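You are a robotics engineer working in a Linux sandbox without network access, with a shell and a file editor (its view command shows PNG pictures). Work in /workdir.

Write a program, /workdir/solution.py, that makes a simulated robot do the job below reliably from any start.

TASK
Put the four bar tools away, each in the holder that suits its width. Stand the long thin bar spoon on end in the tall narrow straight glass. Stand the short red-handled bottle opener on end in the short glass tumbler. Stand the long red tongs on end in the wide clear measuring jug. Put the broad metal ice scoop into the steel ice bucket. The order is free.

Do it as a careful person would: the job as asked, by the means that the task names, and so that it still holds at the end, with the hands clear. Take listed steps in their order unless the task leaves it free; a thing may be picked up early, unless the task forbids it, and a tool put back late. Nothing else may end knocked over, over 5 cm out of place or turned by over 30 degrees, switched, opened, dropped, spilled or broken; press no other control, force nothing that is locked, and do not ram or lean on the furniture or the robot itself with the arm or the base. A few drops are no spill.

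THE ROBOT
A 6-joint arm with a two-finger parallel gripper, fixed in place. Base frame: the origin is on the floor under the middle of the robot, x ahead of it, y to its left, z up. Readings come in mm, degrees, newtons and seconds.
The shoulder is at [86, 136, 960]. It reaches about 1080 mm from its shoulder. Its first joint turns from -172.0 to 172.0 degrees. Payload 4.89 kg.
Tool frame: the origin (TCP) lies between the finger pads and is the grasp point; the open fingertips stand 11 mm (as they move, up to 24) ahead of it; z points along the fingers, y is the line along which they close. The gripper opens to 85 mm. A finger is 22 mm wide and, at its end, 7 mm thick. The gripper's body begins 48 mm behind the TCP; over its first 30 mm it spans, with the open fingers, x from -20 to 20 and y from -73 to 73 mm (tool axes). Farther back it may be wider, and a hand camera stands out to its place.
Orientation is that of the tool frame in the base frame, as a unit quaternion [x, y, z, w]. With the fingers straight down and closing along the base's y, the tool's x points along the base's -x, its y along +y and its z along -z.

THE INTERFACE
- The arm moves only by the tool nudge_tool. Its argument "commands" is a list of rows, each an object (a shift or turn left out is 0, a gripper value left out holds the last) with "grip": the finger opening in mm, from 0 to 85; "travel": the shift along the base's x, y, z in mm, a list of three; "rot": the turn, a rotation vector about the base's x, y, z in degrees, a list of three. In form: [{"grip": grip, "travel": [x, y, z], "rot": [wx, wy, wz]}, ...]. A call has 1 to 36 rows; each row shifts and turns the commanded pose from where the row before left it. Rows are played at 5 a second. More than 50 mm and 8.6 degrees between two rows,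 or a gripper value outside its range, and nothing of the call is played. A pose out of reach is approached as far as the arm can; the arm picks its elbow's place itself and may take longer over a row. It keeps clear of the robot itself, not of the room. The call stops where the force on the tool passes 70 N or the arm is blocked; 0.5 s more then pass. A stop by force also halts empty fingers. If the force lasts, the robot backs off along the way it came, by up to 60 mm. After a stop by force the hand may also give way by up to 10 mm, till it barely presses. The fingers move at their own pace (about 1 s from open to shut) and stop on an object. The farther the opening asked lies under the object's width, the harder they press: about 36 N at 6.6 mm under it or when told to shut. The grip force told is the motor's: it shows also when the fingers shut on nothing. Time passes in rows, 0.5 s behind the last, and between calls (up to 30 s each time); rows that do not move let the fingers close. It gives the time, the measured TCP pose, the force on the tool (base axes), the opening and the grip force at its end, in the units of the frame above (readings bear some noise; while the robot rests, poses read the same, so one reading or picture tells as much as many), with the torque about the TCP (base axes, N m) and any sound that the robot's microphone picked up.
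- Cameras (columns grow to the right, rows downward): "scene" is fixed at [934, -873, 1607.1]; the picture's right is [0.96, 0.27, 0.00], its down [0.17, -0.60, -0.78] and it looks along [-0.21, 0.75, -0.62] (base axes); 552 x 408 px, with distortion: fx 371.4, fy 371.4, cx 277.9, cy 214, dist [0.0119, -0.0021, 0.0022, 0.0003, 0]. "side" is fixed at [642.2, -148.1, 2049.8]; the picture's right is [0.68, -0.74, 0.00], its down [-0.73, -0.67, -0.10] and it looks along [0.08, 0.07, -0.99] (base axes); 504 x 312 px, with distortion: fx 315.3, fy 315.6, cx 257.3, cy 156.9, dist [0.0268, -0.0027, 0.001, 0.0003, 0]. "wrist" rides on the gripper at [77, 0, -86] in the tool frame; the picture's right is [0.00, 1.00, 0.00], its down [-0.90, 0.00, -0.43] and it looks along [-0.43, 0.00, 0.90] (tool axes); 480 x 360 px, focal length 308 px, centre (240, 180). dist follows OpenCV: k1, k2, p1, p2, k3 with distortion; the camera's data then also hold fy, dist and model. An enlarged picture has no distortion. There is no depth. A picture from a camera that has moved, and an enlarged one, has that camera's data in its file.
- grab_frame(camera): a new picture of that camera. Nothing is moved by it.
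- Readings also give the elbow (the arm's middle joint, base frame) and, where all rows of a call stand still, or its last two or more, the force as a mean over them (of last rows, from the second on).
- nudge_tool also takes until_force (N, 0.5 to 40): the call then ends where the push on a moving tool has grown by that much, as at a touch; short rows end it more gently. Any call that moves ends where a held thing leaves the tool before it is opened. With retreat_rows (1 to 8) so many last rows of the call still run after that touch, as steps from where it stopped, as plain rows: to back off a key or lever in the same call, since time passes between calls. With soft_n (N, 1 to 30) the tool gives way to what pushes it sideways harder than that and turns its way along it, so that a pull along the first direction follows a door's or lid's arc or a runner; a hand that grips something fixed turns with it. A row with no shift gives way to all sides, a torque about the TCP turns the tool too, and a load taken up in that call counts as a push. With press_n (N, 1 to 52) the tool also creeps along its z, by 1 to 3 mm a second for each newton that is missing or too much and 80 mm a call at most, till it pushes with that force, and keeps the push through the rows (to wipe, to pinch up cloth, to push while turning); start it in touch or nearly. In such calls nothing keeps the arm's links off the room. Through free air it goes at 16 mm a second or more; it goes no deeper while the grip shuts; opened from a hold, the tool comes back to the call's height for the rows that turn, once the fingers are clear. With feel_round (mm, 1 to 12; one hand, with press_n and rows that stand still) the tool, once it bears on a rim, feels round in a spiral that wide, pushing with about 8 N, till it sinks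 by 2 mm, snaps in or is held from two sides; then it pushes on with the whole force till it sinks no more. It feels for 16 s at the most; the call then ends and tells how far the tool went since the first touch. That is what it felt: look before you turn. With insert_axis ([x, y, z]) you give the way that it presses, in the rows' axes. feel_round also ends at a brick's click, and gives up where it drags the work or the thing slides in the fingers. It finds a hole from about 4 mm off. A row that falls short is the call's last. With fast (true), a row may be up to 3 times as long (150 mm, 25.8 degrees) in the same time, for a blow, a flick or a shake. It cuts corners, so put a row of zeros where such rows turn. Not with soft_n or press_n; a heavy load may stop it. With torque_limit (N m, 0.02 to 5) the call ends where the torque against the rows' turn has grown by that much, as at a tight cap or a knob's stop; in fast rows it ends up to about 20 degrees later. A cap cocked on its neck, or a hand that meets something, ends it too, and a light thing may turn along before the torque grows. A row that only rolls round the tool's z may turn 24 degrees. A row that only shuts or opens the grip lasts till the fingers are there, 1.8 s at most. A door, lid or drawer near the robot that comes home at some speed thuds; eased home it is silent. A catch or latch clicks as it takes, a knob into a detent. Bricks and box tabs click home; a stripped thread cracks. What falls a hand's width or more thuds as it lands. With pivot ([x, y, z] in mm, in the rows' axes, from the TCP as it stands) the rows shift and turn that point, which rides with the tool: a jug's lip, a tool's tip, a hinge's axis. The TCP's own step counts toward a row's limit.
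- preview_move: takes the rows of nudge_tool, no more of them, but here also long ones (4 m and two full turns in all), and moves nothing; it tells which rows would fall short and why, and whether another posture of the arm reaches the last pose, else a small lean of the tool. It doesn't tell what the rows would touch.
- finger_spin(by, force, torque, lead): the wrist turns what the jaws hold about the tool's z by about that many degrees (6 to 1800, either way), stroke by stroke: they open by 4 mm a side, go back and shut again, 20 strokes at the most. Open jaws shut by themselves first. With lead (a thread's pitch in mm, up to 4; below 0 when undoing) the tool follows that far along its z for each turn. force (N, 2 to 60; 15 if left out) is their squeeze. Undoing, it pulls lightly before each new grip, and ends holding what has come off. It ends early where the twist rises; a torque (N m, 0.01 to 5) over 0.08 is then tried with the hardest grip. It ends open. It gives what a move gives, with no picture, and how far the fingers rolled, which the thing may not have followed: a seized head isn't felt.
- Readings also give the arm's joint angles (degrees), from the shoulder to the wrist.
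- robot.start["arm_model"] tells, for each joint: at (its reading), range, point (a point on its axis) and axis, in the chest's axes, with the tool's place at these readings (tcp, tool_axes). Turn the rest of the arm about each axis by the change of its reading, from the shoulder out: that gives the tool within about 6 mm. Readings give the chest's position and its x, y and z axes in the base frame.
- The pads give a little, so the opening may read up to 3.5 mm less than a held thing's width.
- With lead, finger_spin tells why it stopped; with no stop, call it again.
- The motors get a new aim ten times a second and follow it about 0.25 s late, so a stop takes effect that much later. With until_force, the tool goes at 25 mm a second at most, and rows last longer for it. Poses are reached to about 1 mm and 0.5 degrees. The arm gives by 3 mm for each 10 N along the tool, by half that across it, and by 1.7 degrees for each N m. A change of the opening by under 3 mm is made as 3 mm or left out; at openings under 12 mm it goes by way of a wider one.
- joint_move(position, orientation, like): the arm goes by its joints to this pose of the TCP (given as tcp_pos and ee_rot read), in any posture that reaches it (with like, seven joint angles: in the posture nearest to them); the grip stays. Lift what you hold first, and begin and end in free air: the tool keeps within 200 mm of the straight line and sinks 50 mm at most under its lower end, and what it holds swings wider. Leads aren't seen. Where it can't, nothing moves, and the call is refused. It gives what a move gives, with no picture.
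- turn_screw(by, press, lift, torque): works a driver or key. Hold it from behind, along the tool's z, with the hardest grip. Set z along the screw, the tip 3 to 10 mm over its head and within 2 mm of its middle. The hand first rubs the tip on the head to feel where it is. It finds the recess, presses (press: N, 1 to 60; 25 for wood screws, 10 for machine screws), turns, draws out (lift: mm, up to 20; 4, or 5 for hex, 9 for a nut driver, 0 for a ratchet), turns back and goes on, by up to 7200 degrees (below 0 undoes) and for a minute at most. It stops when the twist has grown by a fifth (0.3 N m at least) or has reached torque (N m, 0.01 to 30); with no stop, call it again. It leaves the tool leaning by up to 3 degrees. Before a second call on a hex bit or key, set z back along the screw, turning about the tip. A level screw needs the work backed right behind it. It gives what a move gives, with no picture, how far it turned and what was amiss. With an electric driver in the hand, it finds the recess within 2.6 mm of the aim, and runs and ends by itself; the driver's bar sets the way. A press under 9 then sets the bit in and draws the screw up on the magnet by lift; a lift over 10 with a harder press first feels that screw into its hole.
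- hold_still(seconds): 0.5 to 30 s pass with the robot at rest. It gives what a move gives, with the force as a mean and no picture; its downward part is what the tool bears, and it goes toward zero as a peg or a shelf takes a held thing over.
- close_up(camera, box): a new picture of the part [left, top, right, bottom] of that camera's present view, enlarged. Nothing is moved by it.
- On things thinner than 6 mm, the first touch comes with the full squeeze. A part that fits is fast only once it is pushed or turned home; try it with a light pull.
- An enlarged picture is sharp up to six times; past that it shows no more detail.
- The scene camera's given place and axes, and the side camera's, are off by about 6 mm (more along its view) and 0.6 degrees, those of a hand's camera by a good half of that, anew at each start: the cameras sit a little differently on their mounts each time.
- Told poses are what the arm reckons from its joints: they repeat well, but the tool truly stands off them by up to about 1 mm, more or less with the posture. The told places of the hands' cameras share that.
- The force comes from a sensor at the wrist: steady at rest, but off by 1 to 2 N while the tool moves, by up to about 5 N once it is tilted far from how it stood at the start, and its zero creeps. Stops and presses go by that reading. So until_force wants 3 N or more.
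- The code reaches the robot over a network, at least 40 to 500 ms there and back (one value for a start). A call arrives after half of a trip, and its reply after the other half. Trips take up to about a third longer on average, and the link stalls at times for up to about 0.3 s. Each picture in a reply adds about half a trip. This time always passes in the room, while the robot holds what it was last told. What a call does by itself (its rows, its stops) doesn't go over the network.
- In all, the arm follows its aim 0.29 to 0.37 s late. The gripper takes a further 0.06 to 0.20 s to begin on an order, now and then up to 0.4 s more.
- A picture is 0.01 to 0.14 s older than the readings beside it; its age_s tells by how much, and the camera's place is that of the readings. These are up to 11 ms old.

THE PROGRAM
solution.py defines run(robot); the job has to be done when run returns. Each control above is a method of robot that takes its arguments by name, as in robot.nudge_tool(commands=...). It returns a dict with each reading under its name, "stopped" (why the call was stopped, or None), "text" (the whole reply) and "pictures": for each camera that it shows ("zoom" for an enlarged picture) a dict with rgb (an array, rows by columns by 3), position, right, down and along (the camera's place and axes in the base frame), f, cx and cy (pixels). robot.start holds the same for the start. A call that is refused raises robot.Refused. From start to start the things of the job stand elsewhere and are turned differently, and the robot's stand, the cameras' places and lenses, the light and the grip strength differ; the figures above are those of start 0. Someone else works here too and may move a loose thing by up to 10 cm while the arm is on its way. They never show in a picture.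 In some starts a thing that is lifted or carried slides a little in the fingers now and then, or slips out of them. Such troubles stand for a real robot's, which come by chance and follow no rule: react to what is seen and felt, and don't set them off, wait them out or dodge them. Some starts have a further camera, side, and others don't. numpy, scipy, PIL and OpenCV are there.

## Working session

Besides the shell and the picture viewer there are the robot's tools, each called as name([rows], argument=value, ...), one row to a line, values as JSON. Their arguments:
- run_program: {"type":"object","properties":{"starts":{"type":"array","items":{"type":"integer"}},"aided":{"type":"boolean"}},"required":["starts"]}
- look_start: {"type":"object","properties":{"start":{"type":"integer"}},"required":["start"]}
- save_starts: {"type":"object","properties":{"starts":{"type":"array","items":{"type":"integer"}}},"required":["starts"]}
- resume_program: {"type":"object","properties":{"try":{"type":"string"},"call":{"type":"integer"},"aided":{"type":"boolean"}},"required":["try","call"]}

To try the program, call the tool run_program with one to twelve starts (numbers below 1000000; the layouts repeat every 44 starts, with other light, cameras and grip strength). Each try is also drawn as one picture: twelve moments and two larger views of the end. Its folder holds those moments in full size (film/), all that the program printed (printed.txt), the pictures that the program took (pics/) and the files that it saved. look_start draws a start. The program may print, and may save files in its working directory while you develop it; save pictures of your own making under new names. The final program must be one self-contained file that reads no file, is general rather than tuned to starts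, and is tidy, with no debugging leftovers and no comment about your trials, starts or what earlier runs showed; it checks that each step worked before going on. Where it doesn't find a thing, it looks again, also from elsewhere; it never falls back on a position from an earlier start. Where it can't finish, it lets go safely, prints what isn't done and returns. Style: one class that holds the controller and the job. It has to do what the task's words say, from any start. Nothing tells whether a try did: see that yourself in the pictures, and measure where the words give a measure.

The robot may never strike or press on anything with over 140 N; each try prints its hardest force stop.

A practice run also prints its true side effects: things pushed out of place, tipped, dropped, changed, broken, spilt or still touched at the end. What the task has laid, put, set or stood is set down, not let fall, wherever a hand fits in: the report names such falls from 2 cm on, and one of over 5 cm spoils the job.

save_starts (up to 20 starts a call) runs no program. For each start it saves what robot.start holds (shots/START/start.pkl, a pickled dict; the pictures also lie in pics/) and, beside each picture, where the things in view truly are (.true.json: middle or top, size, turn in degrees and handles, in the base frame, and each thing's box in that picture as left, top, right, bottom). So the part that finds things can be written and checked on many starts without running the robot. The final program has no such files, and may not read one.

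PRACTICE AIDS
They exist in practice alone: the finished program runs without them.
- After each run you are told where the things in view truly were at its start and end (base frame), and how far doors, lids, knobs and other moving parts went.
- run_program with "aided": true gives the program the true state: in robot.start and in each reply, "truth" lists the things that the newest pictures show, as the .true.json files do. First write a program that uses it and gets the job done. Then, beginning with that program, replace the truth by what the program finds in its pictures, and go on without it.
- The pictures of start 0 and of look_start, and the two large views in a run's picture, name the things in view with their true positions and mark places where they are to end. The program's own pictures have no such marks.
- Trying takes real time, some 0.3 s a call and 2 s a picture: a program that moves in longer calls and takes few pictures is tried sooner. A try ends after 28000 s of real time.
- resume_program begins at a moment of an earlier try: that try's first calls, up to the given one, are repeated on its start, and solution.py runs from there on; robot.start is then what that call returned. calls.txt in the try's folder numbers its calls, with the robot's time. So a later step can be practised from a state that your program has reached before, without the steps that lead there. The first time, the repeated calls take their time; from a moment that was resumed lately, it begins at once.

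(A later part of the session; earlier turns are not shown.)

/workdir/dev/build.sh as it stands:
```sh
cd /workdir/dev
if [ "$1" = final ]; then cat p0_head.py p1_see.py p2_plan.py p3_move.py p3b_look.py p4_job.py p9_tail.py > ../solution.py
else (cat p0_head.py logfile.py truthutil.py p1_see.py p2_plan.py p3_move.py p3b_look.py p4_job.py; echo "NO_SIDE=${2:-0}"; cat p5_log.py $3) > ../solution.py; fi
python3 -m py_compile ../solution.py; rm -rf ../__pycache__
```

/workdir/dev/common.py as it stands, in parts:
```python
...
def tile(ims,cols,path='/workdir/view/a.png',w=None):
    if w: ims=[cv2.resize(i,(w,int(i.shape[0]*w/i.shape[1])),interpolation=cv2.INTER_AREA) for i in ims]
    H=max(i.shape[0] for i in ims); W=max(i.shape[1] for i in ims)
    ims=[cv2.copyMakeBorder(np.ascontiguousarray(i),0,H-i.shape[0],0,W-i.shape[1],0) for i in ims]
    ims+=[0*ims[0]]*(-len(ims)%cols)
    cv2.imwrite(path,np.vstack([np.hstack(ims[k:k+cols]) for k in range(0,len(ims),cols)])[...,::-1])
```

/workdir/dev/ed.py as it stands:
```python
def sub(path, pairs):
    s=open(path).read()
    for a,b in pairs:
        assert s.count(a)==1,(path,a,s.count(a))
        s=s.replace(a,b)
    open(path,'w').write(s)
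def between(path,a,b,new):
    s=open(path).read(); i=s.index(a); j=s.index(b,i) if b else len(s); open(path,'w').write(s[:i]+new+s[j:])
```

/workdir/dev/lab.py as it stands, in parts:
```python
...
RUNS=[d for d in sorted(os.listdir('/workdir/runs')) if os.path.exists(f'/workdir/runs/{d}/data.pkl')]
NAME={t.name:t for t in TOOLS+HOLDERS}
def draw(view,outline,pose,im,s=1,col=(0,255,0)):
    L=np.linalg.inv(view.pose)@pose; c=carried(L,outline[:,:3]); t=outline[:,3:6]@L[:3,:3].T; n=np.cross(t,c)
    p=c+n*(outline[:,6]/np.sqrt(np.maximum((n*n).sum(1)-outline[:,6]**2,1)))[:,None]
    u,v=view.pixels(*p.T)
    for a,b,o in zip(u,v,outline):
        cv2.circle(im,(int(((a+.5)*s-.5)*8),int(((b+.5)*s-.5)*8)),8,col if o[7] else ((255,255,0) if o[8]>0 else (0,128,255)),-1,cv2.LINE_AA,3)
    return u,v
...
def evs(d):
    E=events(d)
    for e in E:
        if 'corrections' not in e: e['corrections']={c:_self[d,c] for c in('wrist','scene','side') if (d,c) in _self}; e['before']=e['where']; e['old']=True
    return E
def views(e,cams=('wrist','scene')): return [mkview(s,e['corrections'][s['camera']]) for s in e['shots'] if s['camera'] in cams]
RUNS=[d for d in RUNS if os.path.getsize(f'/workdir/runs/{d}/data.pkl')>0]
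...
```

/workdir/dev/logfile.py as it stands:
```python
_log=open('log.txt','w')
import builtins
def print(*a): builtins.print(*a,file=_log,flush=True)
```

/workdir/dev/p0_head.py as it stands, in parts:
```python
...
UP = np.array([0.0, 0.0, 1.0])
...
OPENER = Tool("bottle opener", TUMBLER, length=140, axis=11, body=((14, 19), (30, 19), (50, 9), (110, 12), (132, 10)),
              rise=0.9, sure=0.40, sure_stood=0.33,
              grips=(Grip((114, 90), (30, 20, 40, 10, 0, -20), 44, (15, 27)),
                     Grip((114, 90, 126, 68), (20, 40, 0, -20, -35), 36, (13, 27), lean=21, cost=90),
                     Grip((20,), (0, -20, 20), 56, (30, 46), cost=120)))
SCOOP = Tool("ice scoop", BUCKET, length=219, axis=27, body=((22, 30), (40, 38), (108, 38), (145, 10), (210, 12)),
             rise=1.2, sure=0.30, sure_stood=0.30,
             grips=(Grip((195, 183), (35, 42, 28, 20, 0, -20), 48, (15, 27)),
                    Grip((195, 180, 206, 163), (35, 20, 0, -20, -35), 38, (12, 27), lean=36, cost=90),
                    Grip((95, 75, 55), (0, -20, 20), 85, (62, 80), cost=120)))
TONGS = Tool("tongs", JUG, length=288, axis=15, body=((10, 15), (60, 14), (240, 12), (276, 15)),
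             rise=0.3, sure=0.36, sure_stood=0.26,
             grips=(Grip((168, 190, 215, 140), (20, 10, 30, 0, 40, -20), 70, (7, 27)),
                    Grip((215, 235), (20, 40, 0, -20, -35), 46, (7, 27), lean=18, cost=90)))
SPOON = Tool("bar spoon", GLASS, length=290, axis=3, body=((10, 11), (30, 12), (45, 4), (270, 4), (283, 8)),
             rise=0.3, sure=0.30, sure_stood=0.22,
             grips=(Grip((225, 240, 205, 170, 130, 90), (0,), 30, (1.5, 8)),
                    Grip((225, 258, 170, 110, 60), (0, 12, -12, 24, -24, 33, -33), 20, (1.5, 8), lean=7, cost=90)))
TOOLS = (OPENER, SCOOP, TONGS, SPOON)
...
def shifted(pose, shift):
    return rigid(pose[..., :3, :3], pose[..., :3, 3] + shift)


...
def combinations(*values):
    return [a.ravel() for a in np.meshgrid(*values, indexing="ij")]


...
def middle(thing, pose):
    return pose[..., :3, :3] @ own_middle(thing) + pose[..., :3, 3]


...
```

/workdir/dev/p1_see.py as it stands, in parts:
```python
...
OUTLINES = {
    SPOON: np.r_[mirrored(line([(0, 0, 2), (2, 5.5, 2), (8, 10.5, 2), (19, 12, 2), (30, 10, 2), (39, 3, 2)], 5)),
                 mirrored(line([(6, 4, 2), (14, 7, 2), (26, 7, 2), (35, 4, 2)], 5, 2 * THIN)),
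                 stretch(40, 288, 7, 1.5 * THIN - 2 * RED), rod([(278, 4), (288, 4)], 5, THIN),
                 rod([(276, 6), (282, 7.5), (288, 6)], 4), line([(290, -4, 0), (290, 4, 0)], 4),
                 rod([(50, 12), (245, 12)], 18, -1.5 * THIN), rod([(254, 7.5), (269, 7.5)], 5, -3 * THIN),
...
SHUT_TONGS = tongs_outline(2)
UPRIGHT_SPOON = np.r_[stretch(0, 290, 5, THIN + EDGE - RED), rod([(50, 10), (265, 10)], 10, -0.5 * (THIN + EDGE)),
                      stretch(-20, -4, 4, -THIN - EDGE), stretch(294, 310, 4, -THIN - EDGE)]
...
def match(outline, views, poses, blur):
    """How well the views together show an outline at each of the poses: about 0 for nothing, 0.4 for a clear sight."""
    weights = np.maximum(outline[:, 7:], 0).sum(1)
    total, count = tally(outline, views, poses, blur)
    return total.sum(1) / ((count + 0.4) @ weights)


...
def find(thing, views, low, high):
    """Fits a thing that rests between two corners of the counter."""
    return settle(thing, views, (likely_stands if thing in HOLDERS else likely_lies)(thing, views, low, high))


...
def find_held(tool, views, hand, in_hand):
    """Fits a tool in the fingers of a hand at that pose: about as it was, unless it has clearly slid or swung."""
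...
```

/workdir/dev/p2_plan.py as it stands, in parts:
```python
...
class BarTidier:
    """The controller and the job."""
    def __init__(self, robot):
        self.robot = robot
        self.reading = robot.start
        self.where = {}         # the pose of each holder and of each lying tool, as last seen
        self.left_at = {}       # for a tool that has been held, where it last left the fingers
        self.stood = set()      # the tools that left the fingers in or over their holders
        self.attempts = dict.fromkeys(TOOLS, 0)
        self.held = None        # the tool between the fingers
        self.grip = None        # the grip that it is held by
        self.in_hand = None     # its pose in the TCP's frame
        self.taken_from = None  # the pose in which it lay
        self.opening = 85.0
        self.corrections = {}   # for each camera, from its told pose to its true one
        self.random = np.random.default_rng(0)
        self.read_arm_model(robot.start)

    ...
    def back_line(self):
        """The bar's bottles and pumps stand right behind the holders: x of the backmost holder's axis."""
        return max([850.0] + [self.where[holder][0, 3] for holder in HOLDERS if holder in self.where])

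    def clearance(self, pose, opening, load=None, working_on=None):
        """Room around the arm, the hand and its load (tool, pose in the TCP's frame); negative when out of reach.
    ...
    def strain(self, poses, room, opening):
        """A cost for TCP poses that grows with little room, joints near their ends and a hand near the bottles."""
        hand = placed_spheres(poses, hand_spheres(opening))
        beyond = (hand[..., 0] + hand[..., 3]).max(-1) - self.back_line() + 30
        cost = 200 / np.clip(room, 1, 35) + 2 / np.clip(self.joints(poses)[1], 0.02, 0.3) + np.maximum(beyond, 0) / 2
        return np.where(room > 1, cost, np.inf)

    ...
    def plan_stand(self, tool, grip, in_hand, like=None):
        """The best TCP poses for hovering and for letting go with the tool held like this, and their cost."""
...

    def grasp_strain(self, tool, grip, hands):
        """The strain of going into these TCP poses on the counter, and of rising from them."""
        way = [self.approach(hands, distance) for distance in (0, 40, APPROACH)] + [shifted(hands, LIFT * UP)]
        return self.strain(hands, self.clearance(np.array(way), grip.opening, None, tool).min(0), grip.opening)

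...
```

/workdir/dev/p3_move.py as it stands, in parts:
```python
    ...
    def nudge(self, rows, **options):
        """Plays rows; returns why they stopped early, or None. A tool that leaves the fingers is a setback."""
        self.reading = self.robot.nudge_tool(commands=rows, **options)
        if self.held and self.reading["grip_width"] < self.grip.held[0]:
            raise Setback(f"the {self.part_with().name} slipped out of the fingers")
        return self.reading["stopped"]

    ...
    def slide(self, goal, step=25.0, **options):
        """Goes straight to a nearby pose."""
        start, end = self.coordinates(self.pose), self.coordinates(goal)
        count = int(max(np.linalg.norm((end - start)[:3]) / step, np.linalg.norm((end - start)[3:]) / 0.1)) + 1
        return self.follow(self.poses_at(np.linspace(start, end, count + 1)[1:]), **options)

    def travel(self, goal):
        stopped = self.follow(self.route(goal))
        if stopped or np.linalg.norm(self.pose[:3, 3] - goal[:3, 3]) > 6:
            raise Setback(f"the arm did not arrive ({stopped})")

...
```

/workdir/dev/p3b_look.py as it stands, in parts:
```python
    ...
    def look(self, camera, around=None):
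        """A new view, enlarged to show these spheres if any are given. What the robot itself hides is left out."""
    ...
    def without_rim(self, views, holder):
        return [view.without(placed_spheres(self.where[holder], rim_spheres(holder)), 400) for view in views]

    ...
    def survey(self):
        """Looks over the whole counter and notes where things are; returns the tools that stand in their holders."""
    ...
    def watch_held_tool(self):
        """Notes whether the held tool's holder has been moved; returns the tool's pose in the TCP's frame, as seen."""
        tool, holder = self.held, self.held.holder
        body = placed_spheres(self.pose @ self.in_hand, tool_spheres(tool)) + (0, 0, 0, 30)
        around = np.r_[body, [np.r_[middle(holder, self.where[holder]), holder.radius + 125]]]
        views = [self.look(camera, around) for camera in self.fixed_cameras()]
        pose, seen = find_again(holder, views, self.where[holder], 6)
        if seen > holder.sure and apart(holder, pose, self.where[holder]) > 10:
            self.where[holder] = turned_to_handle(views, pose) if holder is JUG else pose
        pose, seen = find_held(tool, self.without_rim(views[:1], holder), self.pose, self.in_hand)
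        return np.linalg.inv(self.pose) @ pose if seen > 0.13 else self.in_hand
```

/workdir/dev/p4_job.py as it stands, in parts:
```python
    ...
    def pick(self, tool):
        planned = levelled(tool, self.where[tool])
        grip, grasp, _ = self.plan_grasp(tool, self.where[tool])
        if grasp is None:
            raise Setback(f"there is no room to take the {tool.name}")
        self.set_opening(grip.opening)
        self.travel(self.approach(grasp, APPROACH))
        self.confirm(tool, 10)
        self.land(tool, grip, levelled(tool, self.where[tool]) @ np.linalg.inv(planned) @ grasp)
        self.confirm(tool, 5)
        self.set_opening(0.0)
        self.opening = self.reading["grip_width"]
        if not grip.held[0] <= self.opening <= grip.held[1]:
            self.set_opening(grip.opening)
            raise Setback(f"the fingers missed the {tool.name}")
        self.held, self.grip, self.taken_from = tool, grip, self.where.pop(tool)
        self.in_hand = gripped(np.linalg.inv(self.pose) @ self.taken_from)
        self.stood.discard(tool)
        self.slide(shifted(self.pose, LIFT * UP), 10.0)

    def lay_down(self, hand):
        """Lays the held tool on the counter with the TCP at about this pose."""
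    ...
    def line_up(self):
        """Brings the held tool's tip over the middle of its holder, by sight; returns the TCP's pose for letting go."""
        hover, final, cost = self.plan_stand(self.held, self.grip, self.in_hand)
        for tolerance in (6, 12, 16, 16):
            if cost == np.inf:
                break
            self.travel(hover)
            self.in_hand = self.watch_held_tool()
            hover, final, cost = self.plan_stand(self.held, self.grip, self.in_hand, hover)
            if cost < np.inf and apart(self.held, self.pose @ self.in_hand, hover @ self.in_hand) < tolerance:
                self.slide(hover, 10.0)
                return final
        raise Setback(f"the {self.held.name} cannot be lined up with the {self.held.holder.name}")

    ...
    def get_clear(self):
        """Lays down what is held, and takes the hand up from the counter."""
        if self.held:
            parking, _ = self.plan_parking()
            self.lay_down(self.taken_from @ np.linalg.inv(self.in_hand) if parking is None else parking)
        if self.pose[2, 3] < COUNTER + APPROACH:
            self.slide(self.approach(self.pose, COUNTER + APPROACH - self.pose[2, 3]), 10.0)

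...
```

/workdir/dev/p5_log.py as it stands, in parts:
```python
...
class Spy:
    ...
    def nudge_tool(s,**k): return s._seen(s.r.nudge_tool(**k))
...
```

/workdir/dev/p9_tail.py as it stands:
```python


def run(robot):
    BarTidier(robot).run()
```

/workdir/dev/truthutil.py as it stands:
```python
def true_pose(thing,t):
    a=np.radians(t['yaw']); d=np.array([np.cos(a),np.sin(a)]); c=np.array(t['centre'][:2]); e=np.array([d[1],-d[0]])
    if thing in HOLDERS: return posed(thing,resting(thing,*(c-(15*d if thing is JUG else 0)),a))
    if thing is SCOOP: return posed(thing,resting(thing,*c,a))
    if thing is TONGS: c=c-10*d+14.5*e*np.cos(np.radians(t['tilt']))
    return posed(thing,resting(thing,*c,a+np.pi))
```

```bash
cd /workdir/dev; cat > /tmp/e.py <<'EOF'
import sys; sys.path.insert(0,'/workdir/dev')
from ed import sub
sub('p2_plan.py',[('''    def grasp_strain(self, tool, grip, hands):
''','''    def plan_halt(self, hover):
        """A TCP pose short of this one, where the held tool stays off the bottles even if it has swung forward."""
        load = self.held, self.in_hand
        short = max((hover @ self.in_hand)[0, 3] + 140 - self.back_line(), 0)
        share, aside, up = combinations((1.0, 0.7, 0.4, 0.0), (0, -60, 60), (0, 50, 100))
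        poses = shifted(hover, np.c_[-share * short, aside, up])
        cost = self.strain(poses, self.clearance(poses, self.opening, load), self.opening)
        return poses[np.argmin(cost + (np.abs(aside) + up) / 10 - share * short / 4)]

    def grasp_strain(self, tool, grip, hands):
'''),
('''        self.taken_from = None  # the pose in which it lay
''','''        self.taken_from = None  # the pose in which it lay
        self.taken_at = None    # the pose of the TCP when it was taken
''')])
sub('p3b_look.py',[('''        pose, seen = find_held(tool, self.without_rim(views[:1], holder), self.pose, self.in_hand)
''','''        views = self.without_rim(views[:1], holder) + [self.look("wrist")]
        pose, seen = find_held(tool, views[:1], self.pose, self.in_hand)
''')])
sub('p4_job.py',[('''        self.held, self.grip, self.taken_from = tool, grip, self.where.pop(tool)
''','''        self.held, self.grip, self.taken_from, self.taken_at = tool, grip, self.where.pop(tool), self.pose
'''),
('''        for tolerance in (6, 12, 16, 16):
            if cost == np.inf:
                break
            self.travel(hover)
''','''        for look, tolerance in enumerate((6, 6, 12, 16, 16)):
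            if cost == np.inf:
                break
            self.travel(hover if look else self.plan_halt(hover))
'''),
('''self.lay_down(self.taken_from @ np.linalg.inv(self.in_hand) if parking is None else parking)''','''self.lay_down(self.taken_at if parking is None else parking)''')])
EOF
python3 /tmp/e.py; sh build.sh dev 0
```

```text
(no output)
```

run_program(starts=[165,23,37,38,39,40,41,42], aided=true)

```text
start 165: the program ran to its end; ended at 320 s after 186 calls; force stops 0; side effects: none; picture: runs/018_start165/film.png
truly, at the start (base frame, mm): bar spoon middle [727.0, -375.0, 854.0], turned 156.0 degrees; tall glass middle [976.0, -318.0, 925.0], turned 86.0 degrees; bottle opener middle [591.0, -128.0, 862.0], turned -40.0 degrees; tumbler middle [744.0, -12.0, 896.0], turned 95.0 degrees; tongs middle [639.0, 84.0, 865.0], turned 0.0 degrees; measuring jug middle [956.0, 107.0, 922.0], turned 18.0 degrees; ice scoop middle [717.0, 289.0, 871.0], turned -83.0 degrees; ice bucket middle [941.0, 355.0, 945.0], turned 96.0 degrees
truly, at the end (base frame, mm): bar spoon middle [950.0, -319.0, 1000.0], turned -2.0 degrees; tall glass middle [976.0, -318.0, 925.0], turned 86.0 degrees; bottle opener middle [749.0, -5.0, 923.0], turned -142.0 degrees; tumbler middle [744.0, -12.0, 896.0], turned 95.0 degrees; tongs middle [908.0, 124.0, 987.0], turned -42.0 degrees; measuring jug middle [956.0, 107.0, 922.0], turned 18.0 degrees; ice scoop middle [913.0, 348.0, 949.0], turned -171.0 degrees; ice bucket middle [940.0, 355.0, 945.0], turned 96.0 degrees; ice bucket handle middle [1004.0, 360.0, 1017.0], turned to 93.0 degrees (shut 93.0, open -93.0); gantry gin push bar middle [1073.0, 390.0, 1019.0], slid to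 -0.0 (shut 0.0, open 12.0); gantry whisky push bar middle [1073.0, 235.0, 1019.0], slid to -0.0 (shut 0.0, open 12.0); gantry curacao push bar middle [1074.0, 80.0, 1019.0], slid to -0.0 (shut 0.0, open 12.0)
truly, parts that move: sugar syrup pump slides from 0 (shut) to 18 (open) mm: -0 at the start, -0 to -0 on the way, -0 at the end; ice bucket handle turns from 93 (shut) to -93 (open) degrees: 93 at the start, 93 to 93 on the way, 93 at the end; gantry whisky push bar slides from 0 (shut) to 12 (open) mm: -0 at the start, -0 to -0 on the way, -0 at the end; gantry curacao push bar slides from 0 (shut) to 12 (open) mm: -0 at the start, -0 to -0 on the way, -0 at the end; gantry gin push bar slides from 0 (shut) to 12 (open) mm: -0 at the start, -0 to -0 on the way, -0 at the end; lime cordial pump slides from 0 (shut) to 18 (open) mm: -0 at the start, -0 to -0 on the way, -0 at the end

start 23: the program ran to its end; ended at 645 s after 340 calls; force stops 0; side effects: none; picture: runs/018_start23/film.png
truly, at the start (base frame, mm): bar spoon middle [755.0, -185.0, 854.0], turned 90.0 degrees; tall glass middle [914.0, -368.0, 925.0], turned 15.0 degrees; bottle opener middle [614.0, -140.0, 862.0], turned -22.0 degrees; tumbler middle [665.0, -252.0, 896.0], turned 19.0 degrees; tongs middle [507.0, 64.0, 865.0], turned -140.0 degrees; measuring jug middle [934.0, 126.0, 922.0], turned 36.0 degrees; ice scoop middle [497.0, 311.0, 871.0], turned 120.0 degrees; ice bucket middle [811.0, 404.0, 945.0], turned 83.0 degrees
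truly, at the end (base frame, mm): bar spoon middle [888.0, -368.0, 1000.0], turned 1.0 degrees; tall glass middle [914.0, -368.0, 925.0], turned 15.0 degrees; bottle opener middle [660.0, -260.0, 923.0], turned 35.0 degrees; tumbler middle [665.0, -252.0, 896.0], turned 19.0 degrees; tongs middle [882.0, 109.0, 987.0], turned -3.0 degrees; measuring jug middle [934.0, 127.0, 922.0], turned 36.0 degrees; ice scoop middle [851.0, 376.0, 961.0], turned -31.0 degrees; ice bucket middle [811.0, 404.0, 945.0], turned 83.0 degrees; ice bucket handle middle [874.0, 394.0, 1017.0], turned to 93.0 degrees (shut 93.0, open -93.0); gantry gin push bar middle [1123.0, 340.0, 1019.0], slid to -0.0 (shut 0.0, open 12.0); gantry whisky push bar middle [1123.0, 185.0, 1019.0], slid to -0.0 (shut 0.0, open 12.0)
truly, parts that move: ice bucket handle turns from 93 (shut) to -93 (open) degrees: 93 at the start, 93 to 93 on the way, 93 at the end; bar power switch turns from 0 (shut) to 90 (open) degrees: 90 at the start, 90 to 90 on the way, 90 at the end; sugar syrup pump slides from 0 (shut) to 18 (open) mm: -0 at the start, -0 to -0 on the way, -0 at the end; lime cordial pump slides from 0 (shut) to 18 (open) mm: -0 at the start, -0 to -0 on the way, -0 at the end; gantry gin push bar slides from 0 (shut) to 12 (open) mm: -0 at the start, -0 to -0 on the way, -0 at the end; gantry whisky push bar slides from 0 (shut) to 12 (open) mm: -0 at the start, -0 to -0 on the way, -0 at the end; gantry curacao push bar slides from 0 (shut) to 12 (open) mm: -0 at the start, -0 to -0 on the way, -0 at the end

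start 37: the program ran to its end; ended at 336 s after 186 calls; force stops 0; side effects: none; picture: runs/018_start37/film.png
truly, at the start (base frame, mm): bar spoon middle [615.0, -403.0, 854.0], turned 124.0 degrees; tall glass middle [914.0, -211.0, 925.0], turned -72.0 degrees; bottle opener middle [547.0, -188.0, 862.0], turned -45.0 degrees; tumbler middle [992.0, -1.0, 896.0], turned 168.0 degrees; tongs middle [499.0, 80.0, 865.0], turned -66.0 degrees; measuring jug middle [768.0, 15.0, 922.0], turned -31.0 degrees; ice scoop middle [579.0, 385.0, 871.0], turned 98.0 degrees; ice bucket middle [842.0, 394.0, 945.0], turned 49.0 degrees
truly, at the end (base frame, mm): bar spoon middle [940.0, -209.0, 999.0], turned -176.0 degrees; tall glass middle [914.0, -211.0, 925.0], turned -71.0 degrees; bottle opener middle [983.0, -9.0, 921.0], turned 34.0 degrees; tumbler middle [992.0, -1.0, 896.0], turned 168.0 degrees; tongs middle [760.0, -21.0, 988.0], turned 118.0 degrees; measuring jug middle [767.0, 14.0, 922.0], turned -31.0 degrees; ice scoop middle [862.0, 438.0, 962.0], turned 69.0 degrees; ice bucket middle [842.0, 394.0, 945.0], turned 49.0 degrees; ice bucket handle middle [889.0, 351.0, 1017.0], turned to 93.0 degrees (shut 93.0, open -93.0); gantry gin push bar middle [1123.0, 390.0, 1019.0], slid to -0.0 (shut 0.0, open 12.0); gantry whisky push bar middle [1123.0, 235.0, 1019.0], slid to -0.0 (shut 0.0, open 12.0)
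truly, parts that move: ice bucket handle turns from 93 (shut) to -93 (open) degrees: 93 at the start, 93 to 93 on the way, 93 at the end; bar power switch turns from 0 (shut) to 90 (open) degrees: 90 at the start, 90 to 90 on the way, 90 at the end; sugar syrup pump slides from 0 (shut) to 18 (open) mm: -0 at the start, -0 to -0 on the way, -0 at the end; gantry curacao push bar slides from 0 (shut) to 12 (open) mm: -0 at the start, -0 to -0 on the way, -0 at the end; gantry whisky push bar slides from 0 (shut) to 12 (open) mm: -0 at the start, -0 to -0 on the way, -0 at the end; lime cordial pump slides from 0 (shut) to 18 (open) mm: -0 at the start, -0 to -0 on the way, -0 at the end; gantry gin push bar slides from 0 (shut) to 12 (open) mm: -0 at the start, -0 to -0 on the way, -0 at the end

start 38: the program ran to its end; ended at 493 s after 269 calls; force stops 0; side effects: none; picture: runs/018_start38/film.png
truly, at the start (base frame, mm): bar spoon middle [498.0, -393.0, 854.0], turned 71.0 degrees; tall glass middle [743.0, -181.0, 925.0], turned 166.0 degrees; bottle opener middle [535.0, -104.0, 862.0], turned -155.0 degrees; tumbler middle [748.0, -296.0, 896.0], turned -105.0 degrees; tongs middle [586.0, 38.0, 865.0], turned -23.0 degrees; measuring jug middle [858.0, 140.0, 922.0], turned -174.0 degrees; ice scoop middle [553.0, 402.0, 871.0], turned -106.0 degrees; ice bucket middle [919.0, 351.0, 945.0], turned -80.0 degrees
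truly, at the end (base frame, mm): bar spoon middle [765.0, -194.0, 1000.0], turned 152.0 degrees; tall glass middle [743.0, -181.0, 925.0], turned 166.0 degrees; bottle opener middle [738.0, -303.0, 920.0], turned 41.0 degrees; tumbler middle [748.0, -296.0, 896.0], turned -105.0 degrees; tongs middle [864.0, 146.0, 997.0], turned -39.0 degrees; measuring jug middle [859.0, 139.0, 922.0], turned -174.0 degrees; ice scoop middle [883.0, 354.0, 952.0], turned 176.0 degrees; ice bucket middle [919.0, 351.0, 945.0], turned -80.0 degrees; ice bucket handle middle [855.0, 342.0, 1017.0], turned to 93.0 degrees (shut 93.0, open -93.0); gantry gin push bar middle [1123.0, 390.0, 1019.0], slid to -0.0 (shut 0.0, open 12.0); gantry whisky push bar middle [1123.0, 235.0, 1019.0], slid to -0.0 (shut 0.0, open 12.0); gantry curacao push bar middle [1124.0, 80.0, 1019.0], slid to -0.0 (shut 0.0, open 12.0)
truly, parts that move: ice bucket handle turns from 93 (shut) to -93 (open) degrees: 93 at the start, 93 to 93 on the way, 93 at the end; lime cordial pump slides from 0 (shut) to 18 (open) mm: -0 at the start, -0 to -0 on the way, -0 at the end; sugar syrup pump slides from 0 (shut) to 18 (open) mm: -0 at the start, -0 to -0 on the way, -0 at the end; gantry gin push bar slides from 0 (shut) to 12 (open) mm: -0 at the start, -0 to -0 on the way, -0 at the end; gantry whisky push bar slides from 0 (shut) to 12 (open) mm: -0 at the start, -0 to -0 on the way, -0 at the end; gantry curacao push bar slides from 0 (shut) to 12 (open) mm: -0 at the start, -0 to -0 on the way, -0 at the end; bar power switch turns from 0 (shut) to 90 (open) degrees: 90 at the start, 90 to 90 on the way, 90 at the end

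start 39: the program ran to its end; ended at 437 s after 231 calls; force stops 0; side effects: none; picture: runs/018_start39/film.png
truly, at the start (base frame, mm): bar spoon middle [655.0, -355.0, 854.0], turned -110.0 degrees; tall glass middle [1021.0, -199.0, 925.0], turned 69.0 degrees; bottle opener middle [528.0, -97.0, 862.0], turned -165.0 degrees; tumbler middle [985.0, -36.0, 896.0], turned 36.0 degrees; tongs middle [626.0, 48.0, 865.0], turned -146.0 degrees; measuring jug middle [1083.0, 109.0, 922.0], turned -5.0 degrees; ice scoop middle [623.0, 385.0, 871.0], turned 113.0 degrees; ice bucket middle [864.0, 387.0, 945.0], turned 45.0 degrees
truly, at the end (base frame, mm): bar spoon middle [998.0, -185.0, 999.0], turned -31.0 degrees; tall glass middle [1021.0, -199.0, 925.0], turned 69.0 degrees; bottle opener middle [992.0, -41.0, 923.0], turned 126.0 degrees; tumbler middle [985.0, -36.0, 896.0], turned 36.0 degrees; tongs middle [1024.0, 102.0, 986.0], turned -2.0 degrees; measuring jug middle [1083.0, 110.0, 922.0], turned -5.0 degrees; ice scoop middle [841.0, 366.0, 949.0], turned -131.0 degrees; ice bucket middle [863.0, 386.0, 945.0], turned 45.0 degrees; ice bucket handle middle [908.0, 340.0, 1017.0], turned to 93.0 degrees (shut 93.0, open -93.0); gantry gin push bar middle [1173.0, 340.0, 1019.0], slid to -0.0 (shut 0.0, open 12.0); gantry whisky push bar middle [1173.0, 185.0, 1019.0], slid to -0.0 (shut 0.0, open 12.0)
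truly, parts that move: ice bucket handle turns from 93 (shut) to -93 (open) degrees: 93 at the start, 93 to 93 on the way, 93 at the end; gantry curacao push bar slides from 0 (shut) to 12 (open) mm: -0 at the start, -0 to -0 on the way, -0 at the end; sugar syrup pump slides from 0 (shut) to 18 (open) mm: -0 at the start, -0 to -0 on the way, -0 at the end; gantry whisky push bar slides from 0 (shut) to 12 (open) mm: -0 at the start, -0 to -0 on the way, -0 at the end; lime cordial pump slides from 0 (shut) to 18 (open) mm: -0 at the start, -0 to -0 on the way, -0 at the end; gantry gin push bar slides from 0 (shut) to 12 (open) mm: -0 at the start, -0 to -0 on the way, -0 at the end

start 40: the program ran to its end; ended at 371 s after 202 calls; force stops 0; side effects: none; picture: runs/018_start40/film.png
truly, at the start (base frame, mm): bar spoon middle [631.0, -305.0, 854.0], turned 27.0 degrees; tall glass middle [940.0, -364.0, 925.0], turned -102.0 degrees; bottle opener middle [560.0, -124.0, 862.0], turned -140.0 degrees; tumbler middle [759.0, -114.0, 896.0], turned -121.0 degrees; tongs middle [481.0, 63.0, 865.0], turned -136.0 degrees; measuring jug middle [845.0, 87.0, 922.0], turned -6.0 degrees; ice scoop middle [450.0, 372.0, 871.0], turned -146.0 degrees; ice bucket middle [926.0, 411.0, 945.0], turned 8.0 degrees
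truly, at the end (base frame, mm): bar spoon middle [913.0, -365.0, 999.0], turned -1.0 degrees; tall glass middle [940.0, -364.0, 925.0], turned -102.0 degrees; bottle opener middle [765.0, -120.0, 923.0], turned 135.0 degrees; tumbler middle [759.0, -114.0, 896.0], turned -121.0 degrees; tongs middle [782.0, 95.0, 986.0], turned -35.0 degrees; measuring jug middle [844.0, 87.0, 922.0], turned -6.0 degrees; ice scoop middle [887.0, 402.0, 953.0], turned -173.0 degrees; ice bucket middle [926.0, 411.0, 945.0], turned 8.0 degrees; ice bucket handle middle [933.0, 347.0, 1017.0], turned to 93.0 degrees (shut 93.0, open -93.0); gantry gin push bar middle [1073.0, 390.0, 1019.0], slid to -0.0 (shut 0.0, open 12.0); gantry whisky push bar middle [1073.0, 235.0, 1019.0], slid to -0.0 (shut 0.0, open 12.0)
truly, parts that move: ice bucket handle turns from 93 (shut) to -93 (open) degrees: 93 at the start, 93 to 93 on the way, 93 at the end; sugar syrup pump slides from 0 (shut) to 18 (open) mm: -0 at the start, -0 to -0 on the way, -0 at the end; lime cordial pump slides from 0 (shut) to 18 (open) mm: -0 at the start, -0 to -0 on the way, -0 at the end; gantry gin push bar slides from 0 (shut) to 12 (open) mm: -0 at the start, -0 to -0 on the way, -0 at the end; gantry whisky push bar slides from 0 (shut) to 12 (open) mm: -0 at the start, -0 to -0 on the way, -0 at the end; gantry curacao push bar slides from 0 (shut) to 12 (open) mm: -0 at the start, -0 to -0 on the way, -0 at the end

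start 41: the program ran to its end; ended at 393 s after 187 calls; force stops 0; side effects: none; picture: runs/018_start41/film.png
truly, at the start (base frame, mm): bar spoon middle [733.0, -360.0, 854.0], turned -86.0 degrees; tall glass middle [956.0, -428.0, 925.0], turned -152.0 degrees; bottle opener middle [822.0, -337.0, 862.0], turned -103.0 degrees; tumbler middle [1025.0, -255.0, 896.0], turned -88.0 degrees; tongs middle [584.0, -92.0, 865.0], turned -79.0 degrees; measuring jug middle [920.0, -98.0, 922.0], turned -77.0 degrees; ice scoop middle [746.0, 394.0, 871.0], turned -179.0 degrees; ice bucket middle [978.0, 202.0, 945.0], turned -163.0 degrees
truly, at the end (base frame, mm): bar spoon middle [932.0, -417.0, 999.0], turned -25.0 degrees; tall glass middle [956.0, -428.0, 925.0], turned -152.0 degrees; bottle opener middle [1013.0, -258.0, 920.0], turned 14.0 degrees; tumbler middle [1025.0, -255.0, 896.0], turned -88.0 degrees; tongs middle [878.0, -69.0, 986.0], turned -32.0 degrees; measuring jug middle [921.0, -98.0, 922.0], turned -77.0 degrees; ice scoop middle [946.0, 200.0, 950.0], turned 179.0 degrees; ice bucket middle [978.0, 202.0, 945.0], turned -163.0 degrees; ice bucket handle middle [960.0, 263.0, 1017.0], turned to 93.0 degrees (shut 93.0, open -93.0); gantry whisky push bar middle [1123.0, 185.0, 1019.0], slid to -0.0 (shut 0.0, open 12.0); gantry gin push bar middle [1123.0, 340.0, 1019.0], slid to -0.0 (shut 0.0, open 12.0); gantry curacao push bar middle [1124.0, 30.0, 1019.0], slid to -0.0 (shut 0.0, open 12.0)
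truly, parts that move: ice bucket handle turns from 93 (shut) to -93 (open) degrees: 93 at the start, 93 to 93 on the way, 93 at the end; sugar syrup pump slides from 0 (shut) to 18 (open) mm: -0 at the start, -0 to -0 on the way, -0 at the end; lime cordial pump slides from 0 (shut) to 18 (open) mm: -0 at the start, -0 to -0 on the way, -0 at the end; gantry curacao push bar slides from 0 (shut) to 12 (open) mm: -0 at the start, -0 to -0 on the way, -0 at the end; gantry whisky push bar slides from 0 (shut) to 12 (open) mm: -0 at the start, -0 to -0 on the way, -0 at the end; gantry gin push bar slides from 0 (shut) to 12 (open) mm: -0 at the start, -0 to -0 on the way, -0 at the end; bar power switch turns from 0 (shut) to 90 (open) degrees: 90 at the start, 90 to 90 on the way, 90 at the end

start 42: the program ran to its end; ended at 644 s after 358 calls; force stops 0; side effects: none; picture: runs/018_start42/film.png
truly, at the start (base frame, mm): bar spoon middle [520.0, -296.0, 854.0], turned 94.0 degrees; tall glass middle [717.0, -209.0, 925.0], turned -14.0 degrees; bottle opener middle [513.0, -60.0, 862.0], turned 152.0 degrees; tumbler middle [782.0, -81.0, 896.0], turned 170.0 degrees; tongs middle [657.0, 106.0, 865.0], turned 12.0 degrees; measuring jug middle [969.0, 9.0, 922.0], turned 72.0 degrees; ice scoop middle [629.0, 335.0, 871.0], turned 48.0 degrees; ice bucket middle [998.0, 259.0, 945.0], turned 60.0 degrees
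truly, at the end (base frame, mm): bar spoon middle [728.0, -233.0, 999.0], turned 116.0 degrees; tall glass middle [717.0, -209.0, 925.0], turned -14.0 degrees; bottle opener middle [785.0, -89.0, 923.0], turned 127.0 degrees; tumbler middle [782.0, -81.0, 896.0], turned 170.0 degrees; tongs middle [929.0, 14.0, 987.0], turned -42.0 degrees; measuring jug middle [969.0, 9.0, 922.0], turned 72.0 degrees; ice scoop middle [958.0, 260.0, 953.0], turned 177.0 degrees; ice bucket middle [998.0, 259.0, 945.0], turned 60.0 degrees; ice bucket handle middle [1052.0, 226.0, 1017.0], turned to 93.0 degrees (shut 93.0, open -93.0); gantry gin push bar middle [1173.0, 290.0, 1019.0], slid to -0.0 (shut 0.0, open 12.0); gantry whisky push bar middle [1173.0, 135.0, 1019.0], slid to -0.0 (shut 0.0, open 12.0); gantry curacao push bar middle [1174.0, -20.0, 1019.0], slid to -0.0 (shut 0.0, open 12.0)
truly, parts that move: bar power switch turns from 0 (shut) to 90 (open) degrees: 90 at the start, 90 to 90 on the way, 90 at the end; gantry curacao push bar slides from 0 (shut) to 12 (open) mm: -0 at the start, -0 to -0 on the way, -0 at the end; ice bucket handle turns from 93 (shut) to -93 (open) degrees: 93 at the start, 93 to 93 on the way, 93 at the end; sugar syrup pump slides from 0 (shut) to 18 (open) mm: -0 at the start, -0 to -0 on the way, -0 at the end; gantry whisky push bar slides from 0 (shut) to 12 (open) mm: -0 at the start, -0 to -0 on the way, -0 at the end; gantry gin push bar slides from 0 (shut) to 12 (open) mm: -0 at the start, -0 to -0 on the way, -0 at the end
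```

```bash
cd /workdir/runs; grep -E "Setback" 018*/log.txt | cut -c1-100; cd ../dev; cat > /tmp/a.py <<'EOF'
import sys; sys.path.insert(0,'/workdir/dev')
from lab import *
ims={t:[] for t in TOOLS}
for d in [r for r in RUNS if r[:3]=='018']:
    seen=set()
    for e in evs(d):
        if e['tag']=='held' and e['tool'] not in seen:
            t=NAME[e['tool']]; seen.add(e['tool'])
            v=views(e,('wrist',))[-1]; hand=e['shots'][-1]['pose']
            im=v.rgb.copy(); im[v.depth<9000]//=2
            o=UPRIGHT_SPOON if t is SPOON else SHUT_TONGS if t is TONGS else OUTLINES[t]
            draw(v,o,hand@e['in_hand'],im)
            cv2.putText(im,'%.2f'%match(o,[v],(hand@e['in_hand'])[None],3.)[0],(5,25),0,.9,(255,255,0),2)
            ims[t].append(im)
tile(ims[SCOOP][:8]+ims[TONGS][:4]+ims[OPENER][:4]+ims[SPOON][:4],4,'/tmp/m.png',390)
EOF
python3 /tmp/a.py
```

```text
018_start23/log.txt:Setback: the bottle opener slipped out of the fingers.
018_start23/log.txt:Setback: the ice scoop is not where it was seen.
018_start23/log.txt:Setback: the bar spoon slipped out of the fingers.
018_start38/log.txt:Setback: the ice scoop slipped out of the fingers.
018_start38/log.txt:Setback: the bar spoon slipped out of the fingers.
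018_start39/log.txt:Setback: the ice scoop slipped out of the fingers.
018_start42/log.txt:Setback: the bottle opener is not where it was seen.
018_start42/log.txt:Setback: the ice scoop slipped out of the fingers.
018_start42/log.txt:Setback: the ice scoop slipped out of the fingers.
018_start42/log.txt:Setback: the bar spoon slipped out of the fingers.
```

View /tmp/m.png

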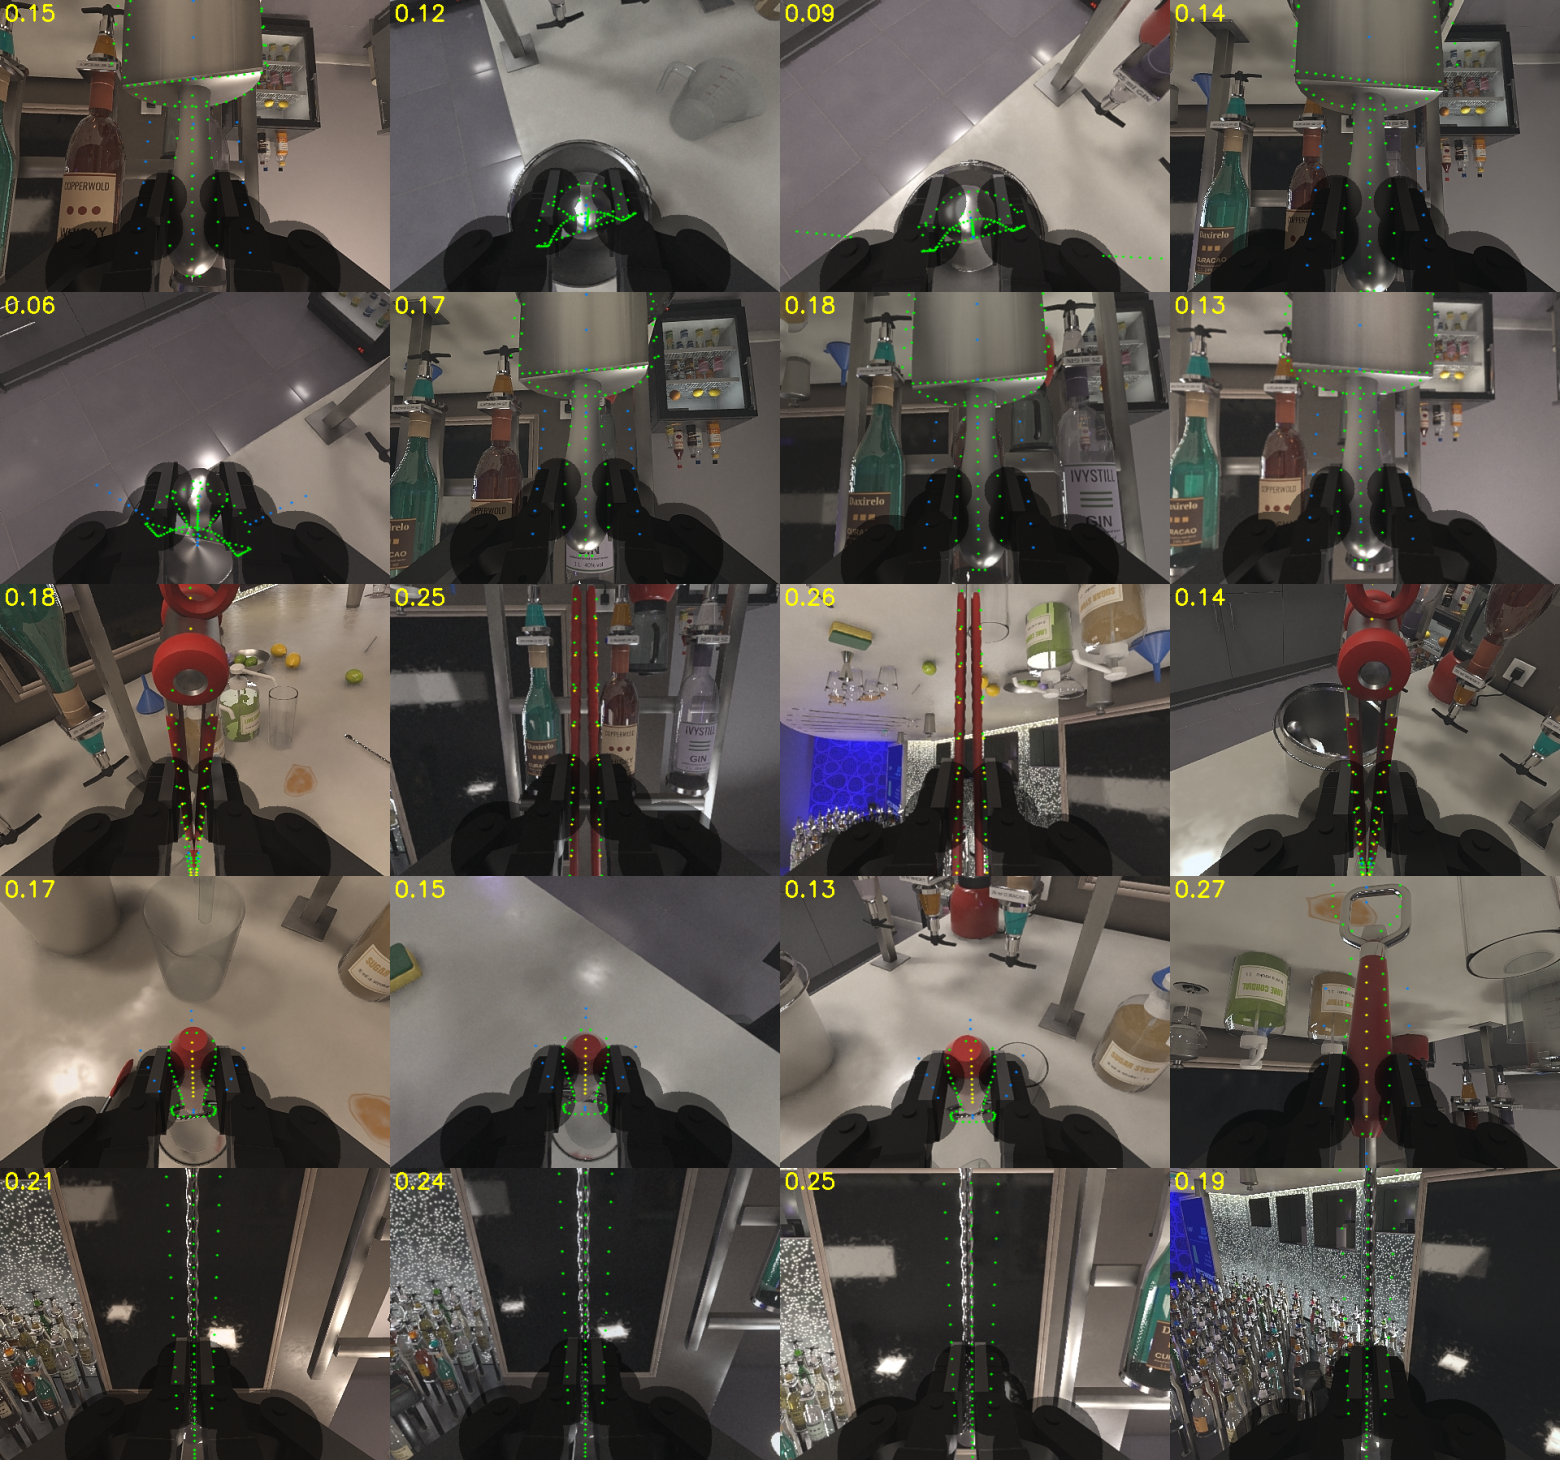

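```bash
cd /workdir/dev; cat > x_swing.py <<'EOF'

class Swinger(Logged):
    flip=0
    def grasps(self,tool,grip):
        g,c=BarTidier.grasps(tool,grip)
        return g,c+300*((g[:,0,0]<0)==bool(self.flip))
    def run(self):
        self.survey()
        for k in range(6):
            self.flip=k%2
            try:
                self.pick(SCOOP)
                self.slide(shifted(self.pose,-43*UP),10.)
                w=self.opening; h=(60,125,125,60,95,95)[k]
                self.reading=self.robot.nudge_tool(commands=[{'grip':w+2.8},{},{}])
                d=-(self.pose@self.in_hand)[:3,0]*(195-np.sqrt(195**2-h**2))
                self.slide(shifted(self.pose,h*UP+d),8.)
                self.nudge([{'grip':0.},{},{}])
                self.slide(shifted(self.pose,60*UP),10.)
                hover,final,cost=self.plan_stand(self.held,self.grip,self.in_hand)
                if cost<np.inf:
                    self.travel(self.plan_halt(hover)); self.watch_held_tool()
                self.travel(shifted(self.taken_at,(h+60)*UP)); self.slide(shifted(self.taken_at,50*UP),8.)
                self.lay_down(self.taken_at)
                self.where[SCOOP]=find(SCOOP,[self.look('wrist'),self.look('scene')],middle(SCOOP,self.taken_from)[:2]-150,middle(SCOOP,self.taken_from)[:2]+150)[0]
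            except Setback as e:
                print('Setback',e)
                try: self.get_clear(); self.survey()
                except Setback as e: print('Setback',e); return
                if SCOOP not in self.where: return
def run(robot):
    Swinger(robot).run()
EOF
sh build.sh dev 0 x_swing.py
```

```text
(no output)
```

run_program(starts=[1,9,13,35], aided=true)

```text
start 1: the program ran to its end; ended at 558 s after 312 calls; force stops 0; side effects: none; picture: runs/019_start1/film.png
truly, at the start (base frame, mm): bar spoon middle [472.0, -359.0, 854.0], turned 93.0 degrees; tall glass middle [752.0, -441.0, 925.0], turned 127.0 degrees; bottle opener middle [665.0, -249.0, 862.0], turned -129.0 degrees; tumbler middle [889.0, -319.0, 896.0], turned -29.0 degrees; tongs middle [597.0, 40.0, 865.0], turned 53.0 degrees; measuring jug middle [957.0, -93.0, 922.0], turned 104.0 degrees; ice scoop middle [578.0, 289.0, 871.0], turned -74.0 degrees; ice bucket middle [906.0, 343.0, 945.0], turned -126.0 degrees
truly, at the end (base frame, mm): bar spoon middle [472.0, -359.0, 854.0], turned 93.0 degrees; tall glass middle [752.0, -441.0, 925.0], turned 127.0 degrees; bottle opener middle [665.0, -249.0, 862.0], turned -129.0 degrees; tumbler middle [889.0, -319.0, 896.0], turned -29.0 degrees; tongs middle [597.0, 40.0, 865.0], turned 53.0 degrees; measuring jug middle [957.0, -93.0, 922.0], turned 104.0 degrees; ice scoop middle [572.0, 288.0, 871.0], turned -77.0 degrees; ice bucket middle [906.0, 343.0, 945.0], turned -126.0 degrees
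truly, parts that move: ice bucket handle turns from 93 (shut) to -93 (open) degrees: 93 at the start, 93 to 93 on the way, 93 at the end

start 9: the program ran to its end; ended at 618 s after 323 calls; force stops 0; side effects: none; picture: runs/019_start9/film.png
truly, at the start (base frame, mm): bar spoon middle [759.0, -423.0, 854.0], turned 142.0 degrees; tall glass middle [982.0, -396.0, 925.0], turned -107.0 degrees; bottle opener middle [580.0, -169.0, 862.0], turned 10.0 degrees; tumbler middle [859.0, -175.0, 896.0], turned -77.0 degrees; tongs middle [476.0, 26.0, 865.0], turned 64.0 degrees; measuring jug middle [890.0, 32.0, 922.0], turned -102.0 degrees; ice scoop middle [490.0, 281.0, 871.0], turned -55.0 degrees; ice bucket middle [906.0, 295.0, 945.0], turned -148.0 degrees
truly, at the end (base frame, mm): bar spoon middle [759.0, -423.0, 854.0], turned 142.0 degrees; tall glass middle [982.0, -396.0, 925.0], turned -107.0 degrees; bottle opener middle [580.0, -169.0, 862.0], turned 10.0 degrees; tumbler middle [859.0, -175.0, 896.0], turned -77.0 degrees; tongs middle [476.0, 26.0, 865.0], turned 64.0 degrees; measuring jug middle [890.0, 32.0, 922.0], turned -102.0 degrees; ice scoop middle [482.0, 276.0, 871.0], turned -58.0 degrees; ice bucket middle [906.0, 295.0, 945.0], turned -148.0 degrees
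truly, parts that move: ice bucket handle turns from 93 (shut) to -93 (open) degrees: 93 at the start, 93 to 93 on the way, 93 at the end

start 13: the program ran to its end; ended at 656 s after 315 calls; force stops 0; side effects: none; picture: runs/019_start13/film.png
truly, at the start (base frame, mm): bar spoon middle [624.0, -412.0, 854.0], turned 89.0 degrees; tall glass middle [797.0, -350.0, 925.0], turned 82.0 degrees; bottle opener middle [488.0, -174.0, 862.0], turned 19.0 degrees; tumbler middle [903.0, -238.0, 896.0], turned 119.0 degrees; tongs middle [528.0, -16.0, 865.0], turned -172.0 degrees; measuring jug middle [875.0, -74.0, 922.0], turned -22.0 degrees; ice scoop middle [557.0, 374.0, 871.0], turned -136.0 degrees; ice bucket middle [838.0, 323.0, 945.0], turned 141.0 degrees
truly, at the end (base frame, mm): bar spoon middle [624.0, -412.0, 854.0], turned 89.0 degrees; tall glass middle [797.0, -350.0, 925.0], turned 82.0 degrees; bottle opener middle [488.0, -174.0, 862.0], turned 19.0 degrees; tumbler middle [903.0, -238.0, 896.0], turned 119.0 degrees; tongs middle [528.0, -16.0, 865.0], turned -172.0 degrees; measuring jug middle [875.0, -74.0, 922.0], turned -22.0 degrees; ice scoop middle [476.0, 341.0, 871.0], turned -146.0 degrees; ice bucket middle [838.0, 323.0, 945.0], turned 141.0 degrees
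truly, parts that move: ice bucket handle turns from 93 (shut) to -93 (open) degrees: 93 at the start, 93 to 93 on the way, 93 at the end

start 35: the program ran to its end; ended at 561 s after 323 calls; force stops 0; side effects: none; picture: runs/019_start35/film.png
truly, at the start (base frame, mm): bar spoon middle [761.0, -225.0, 854.0], turned 85.0 degrees; tall glass middle [955.0, -410.0, 925.0], turned -49.0 degrees; bottle opener middle [610.0, -83.0, 862.0], turned -167.0 degrees; tumbler middle [856.0, -227.0, 896.0], turned 43.0 degrees; tongs middle [580.0, 35.0, 865.0], turned 0.0 degrees; measuring jug middle [879.0, 49.0, 922.0], turned -71.0 degrees; ice scoop middle [535.0, 253.0, 871.0], turned -101.0 degrees; ice bucket middle [859.0, 373.0, 945.0], turned -48.0 degrees
truly, at the end (base frame, mm): bar spoon middle [761.0, -225.0, 854.0], turned 85.0 degrees; tall glass middle [955.0, -410.0, 925.0], turned -49.0 degrees; bottle opener middle [610.0, -83.0, 862.0], turned -167.0 degrees; tumbler middle [856.0, -227.0, 896.0], turned 43.0 degrees; tongs middle [580.0, 35.0, 865.0], turned 0.0 degrees; measuring jug middle [879.0, 49.0, 922.0], turned -71.0 degrees; ice scoop middle [525.0, 255.0, 871.0], turned -95.0 degrees; ice bucket middle [859.0, 373.0, 945.0], turned -48.0 degrees
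truly, parts that move: ice bucket handle turns from 93 (shut) to -93 (open) degrees: 93 at the start, 93 to 93 on the way, 93 at the end
```

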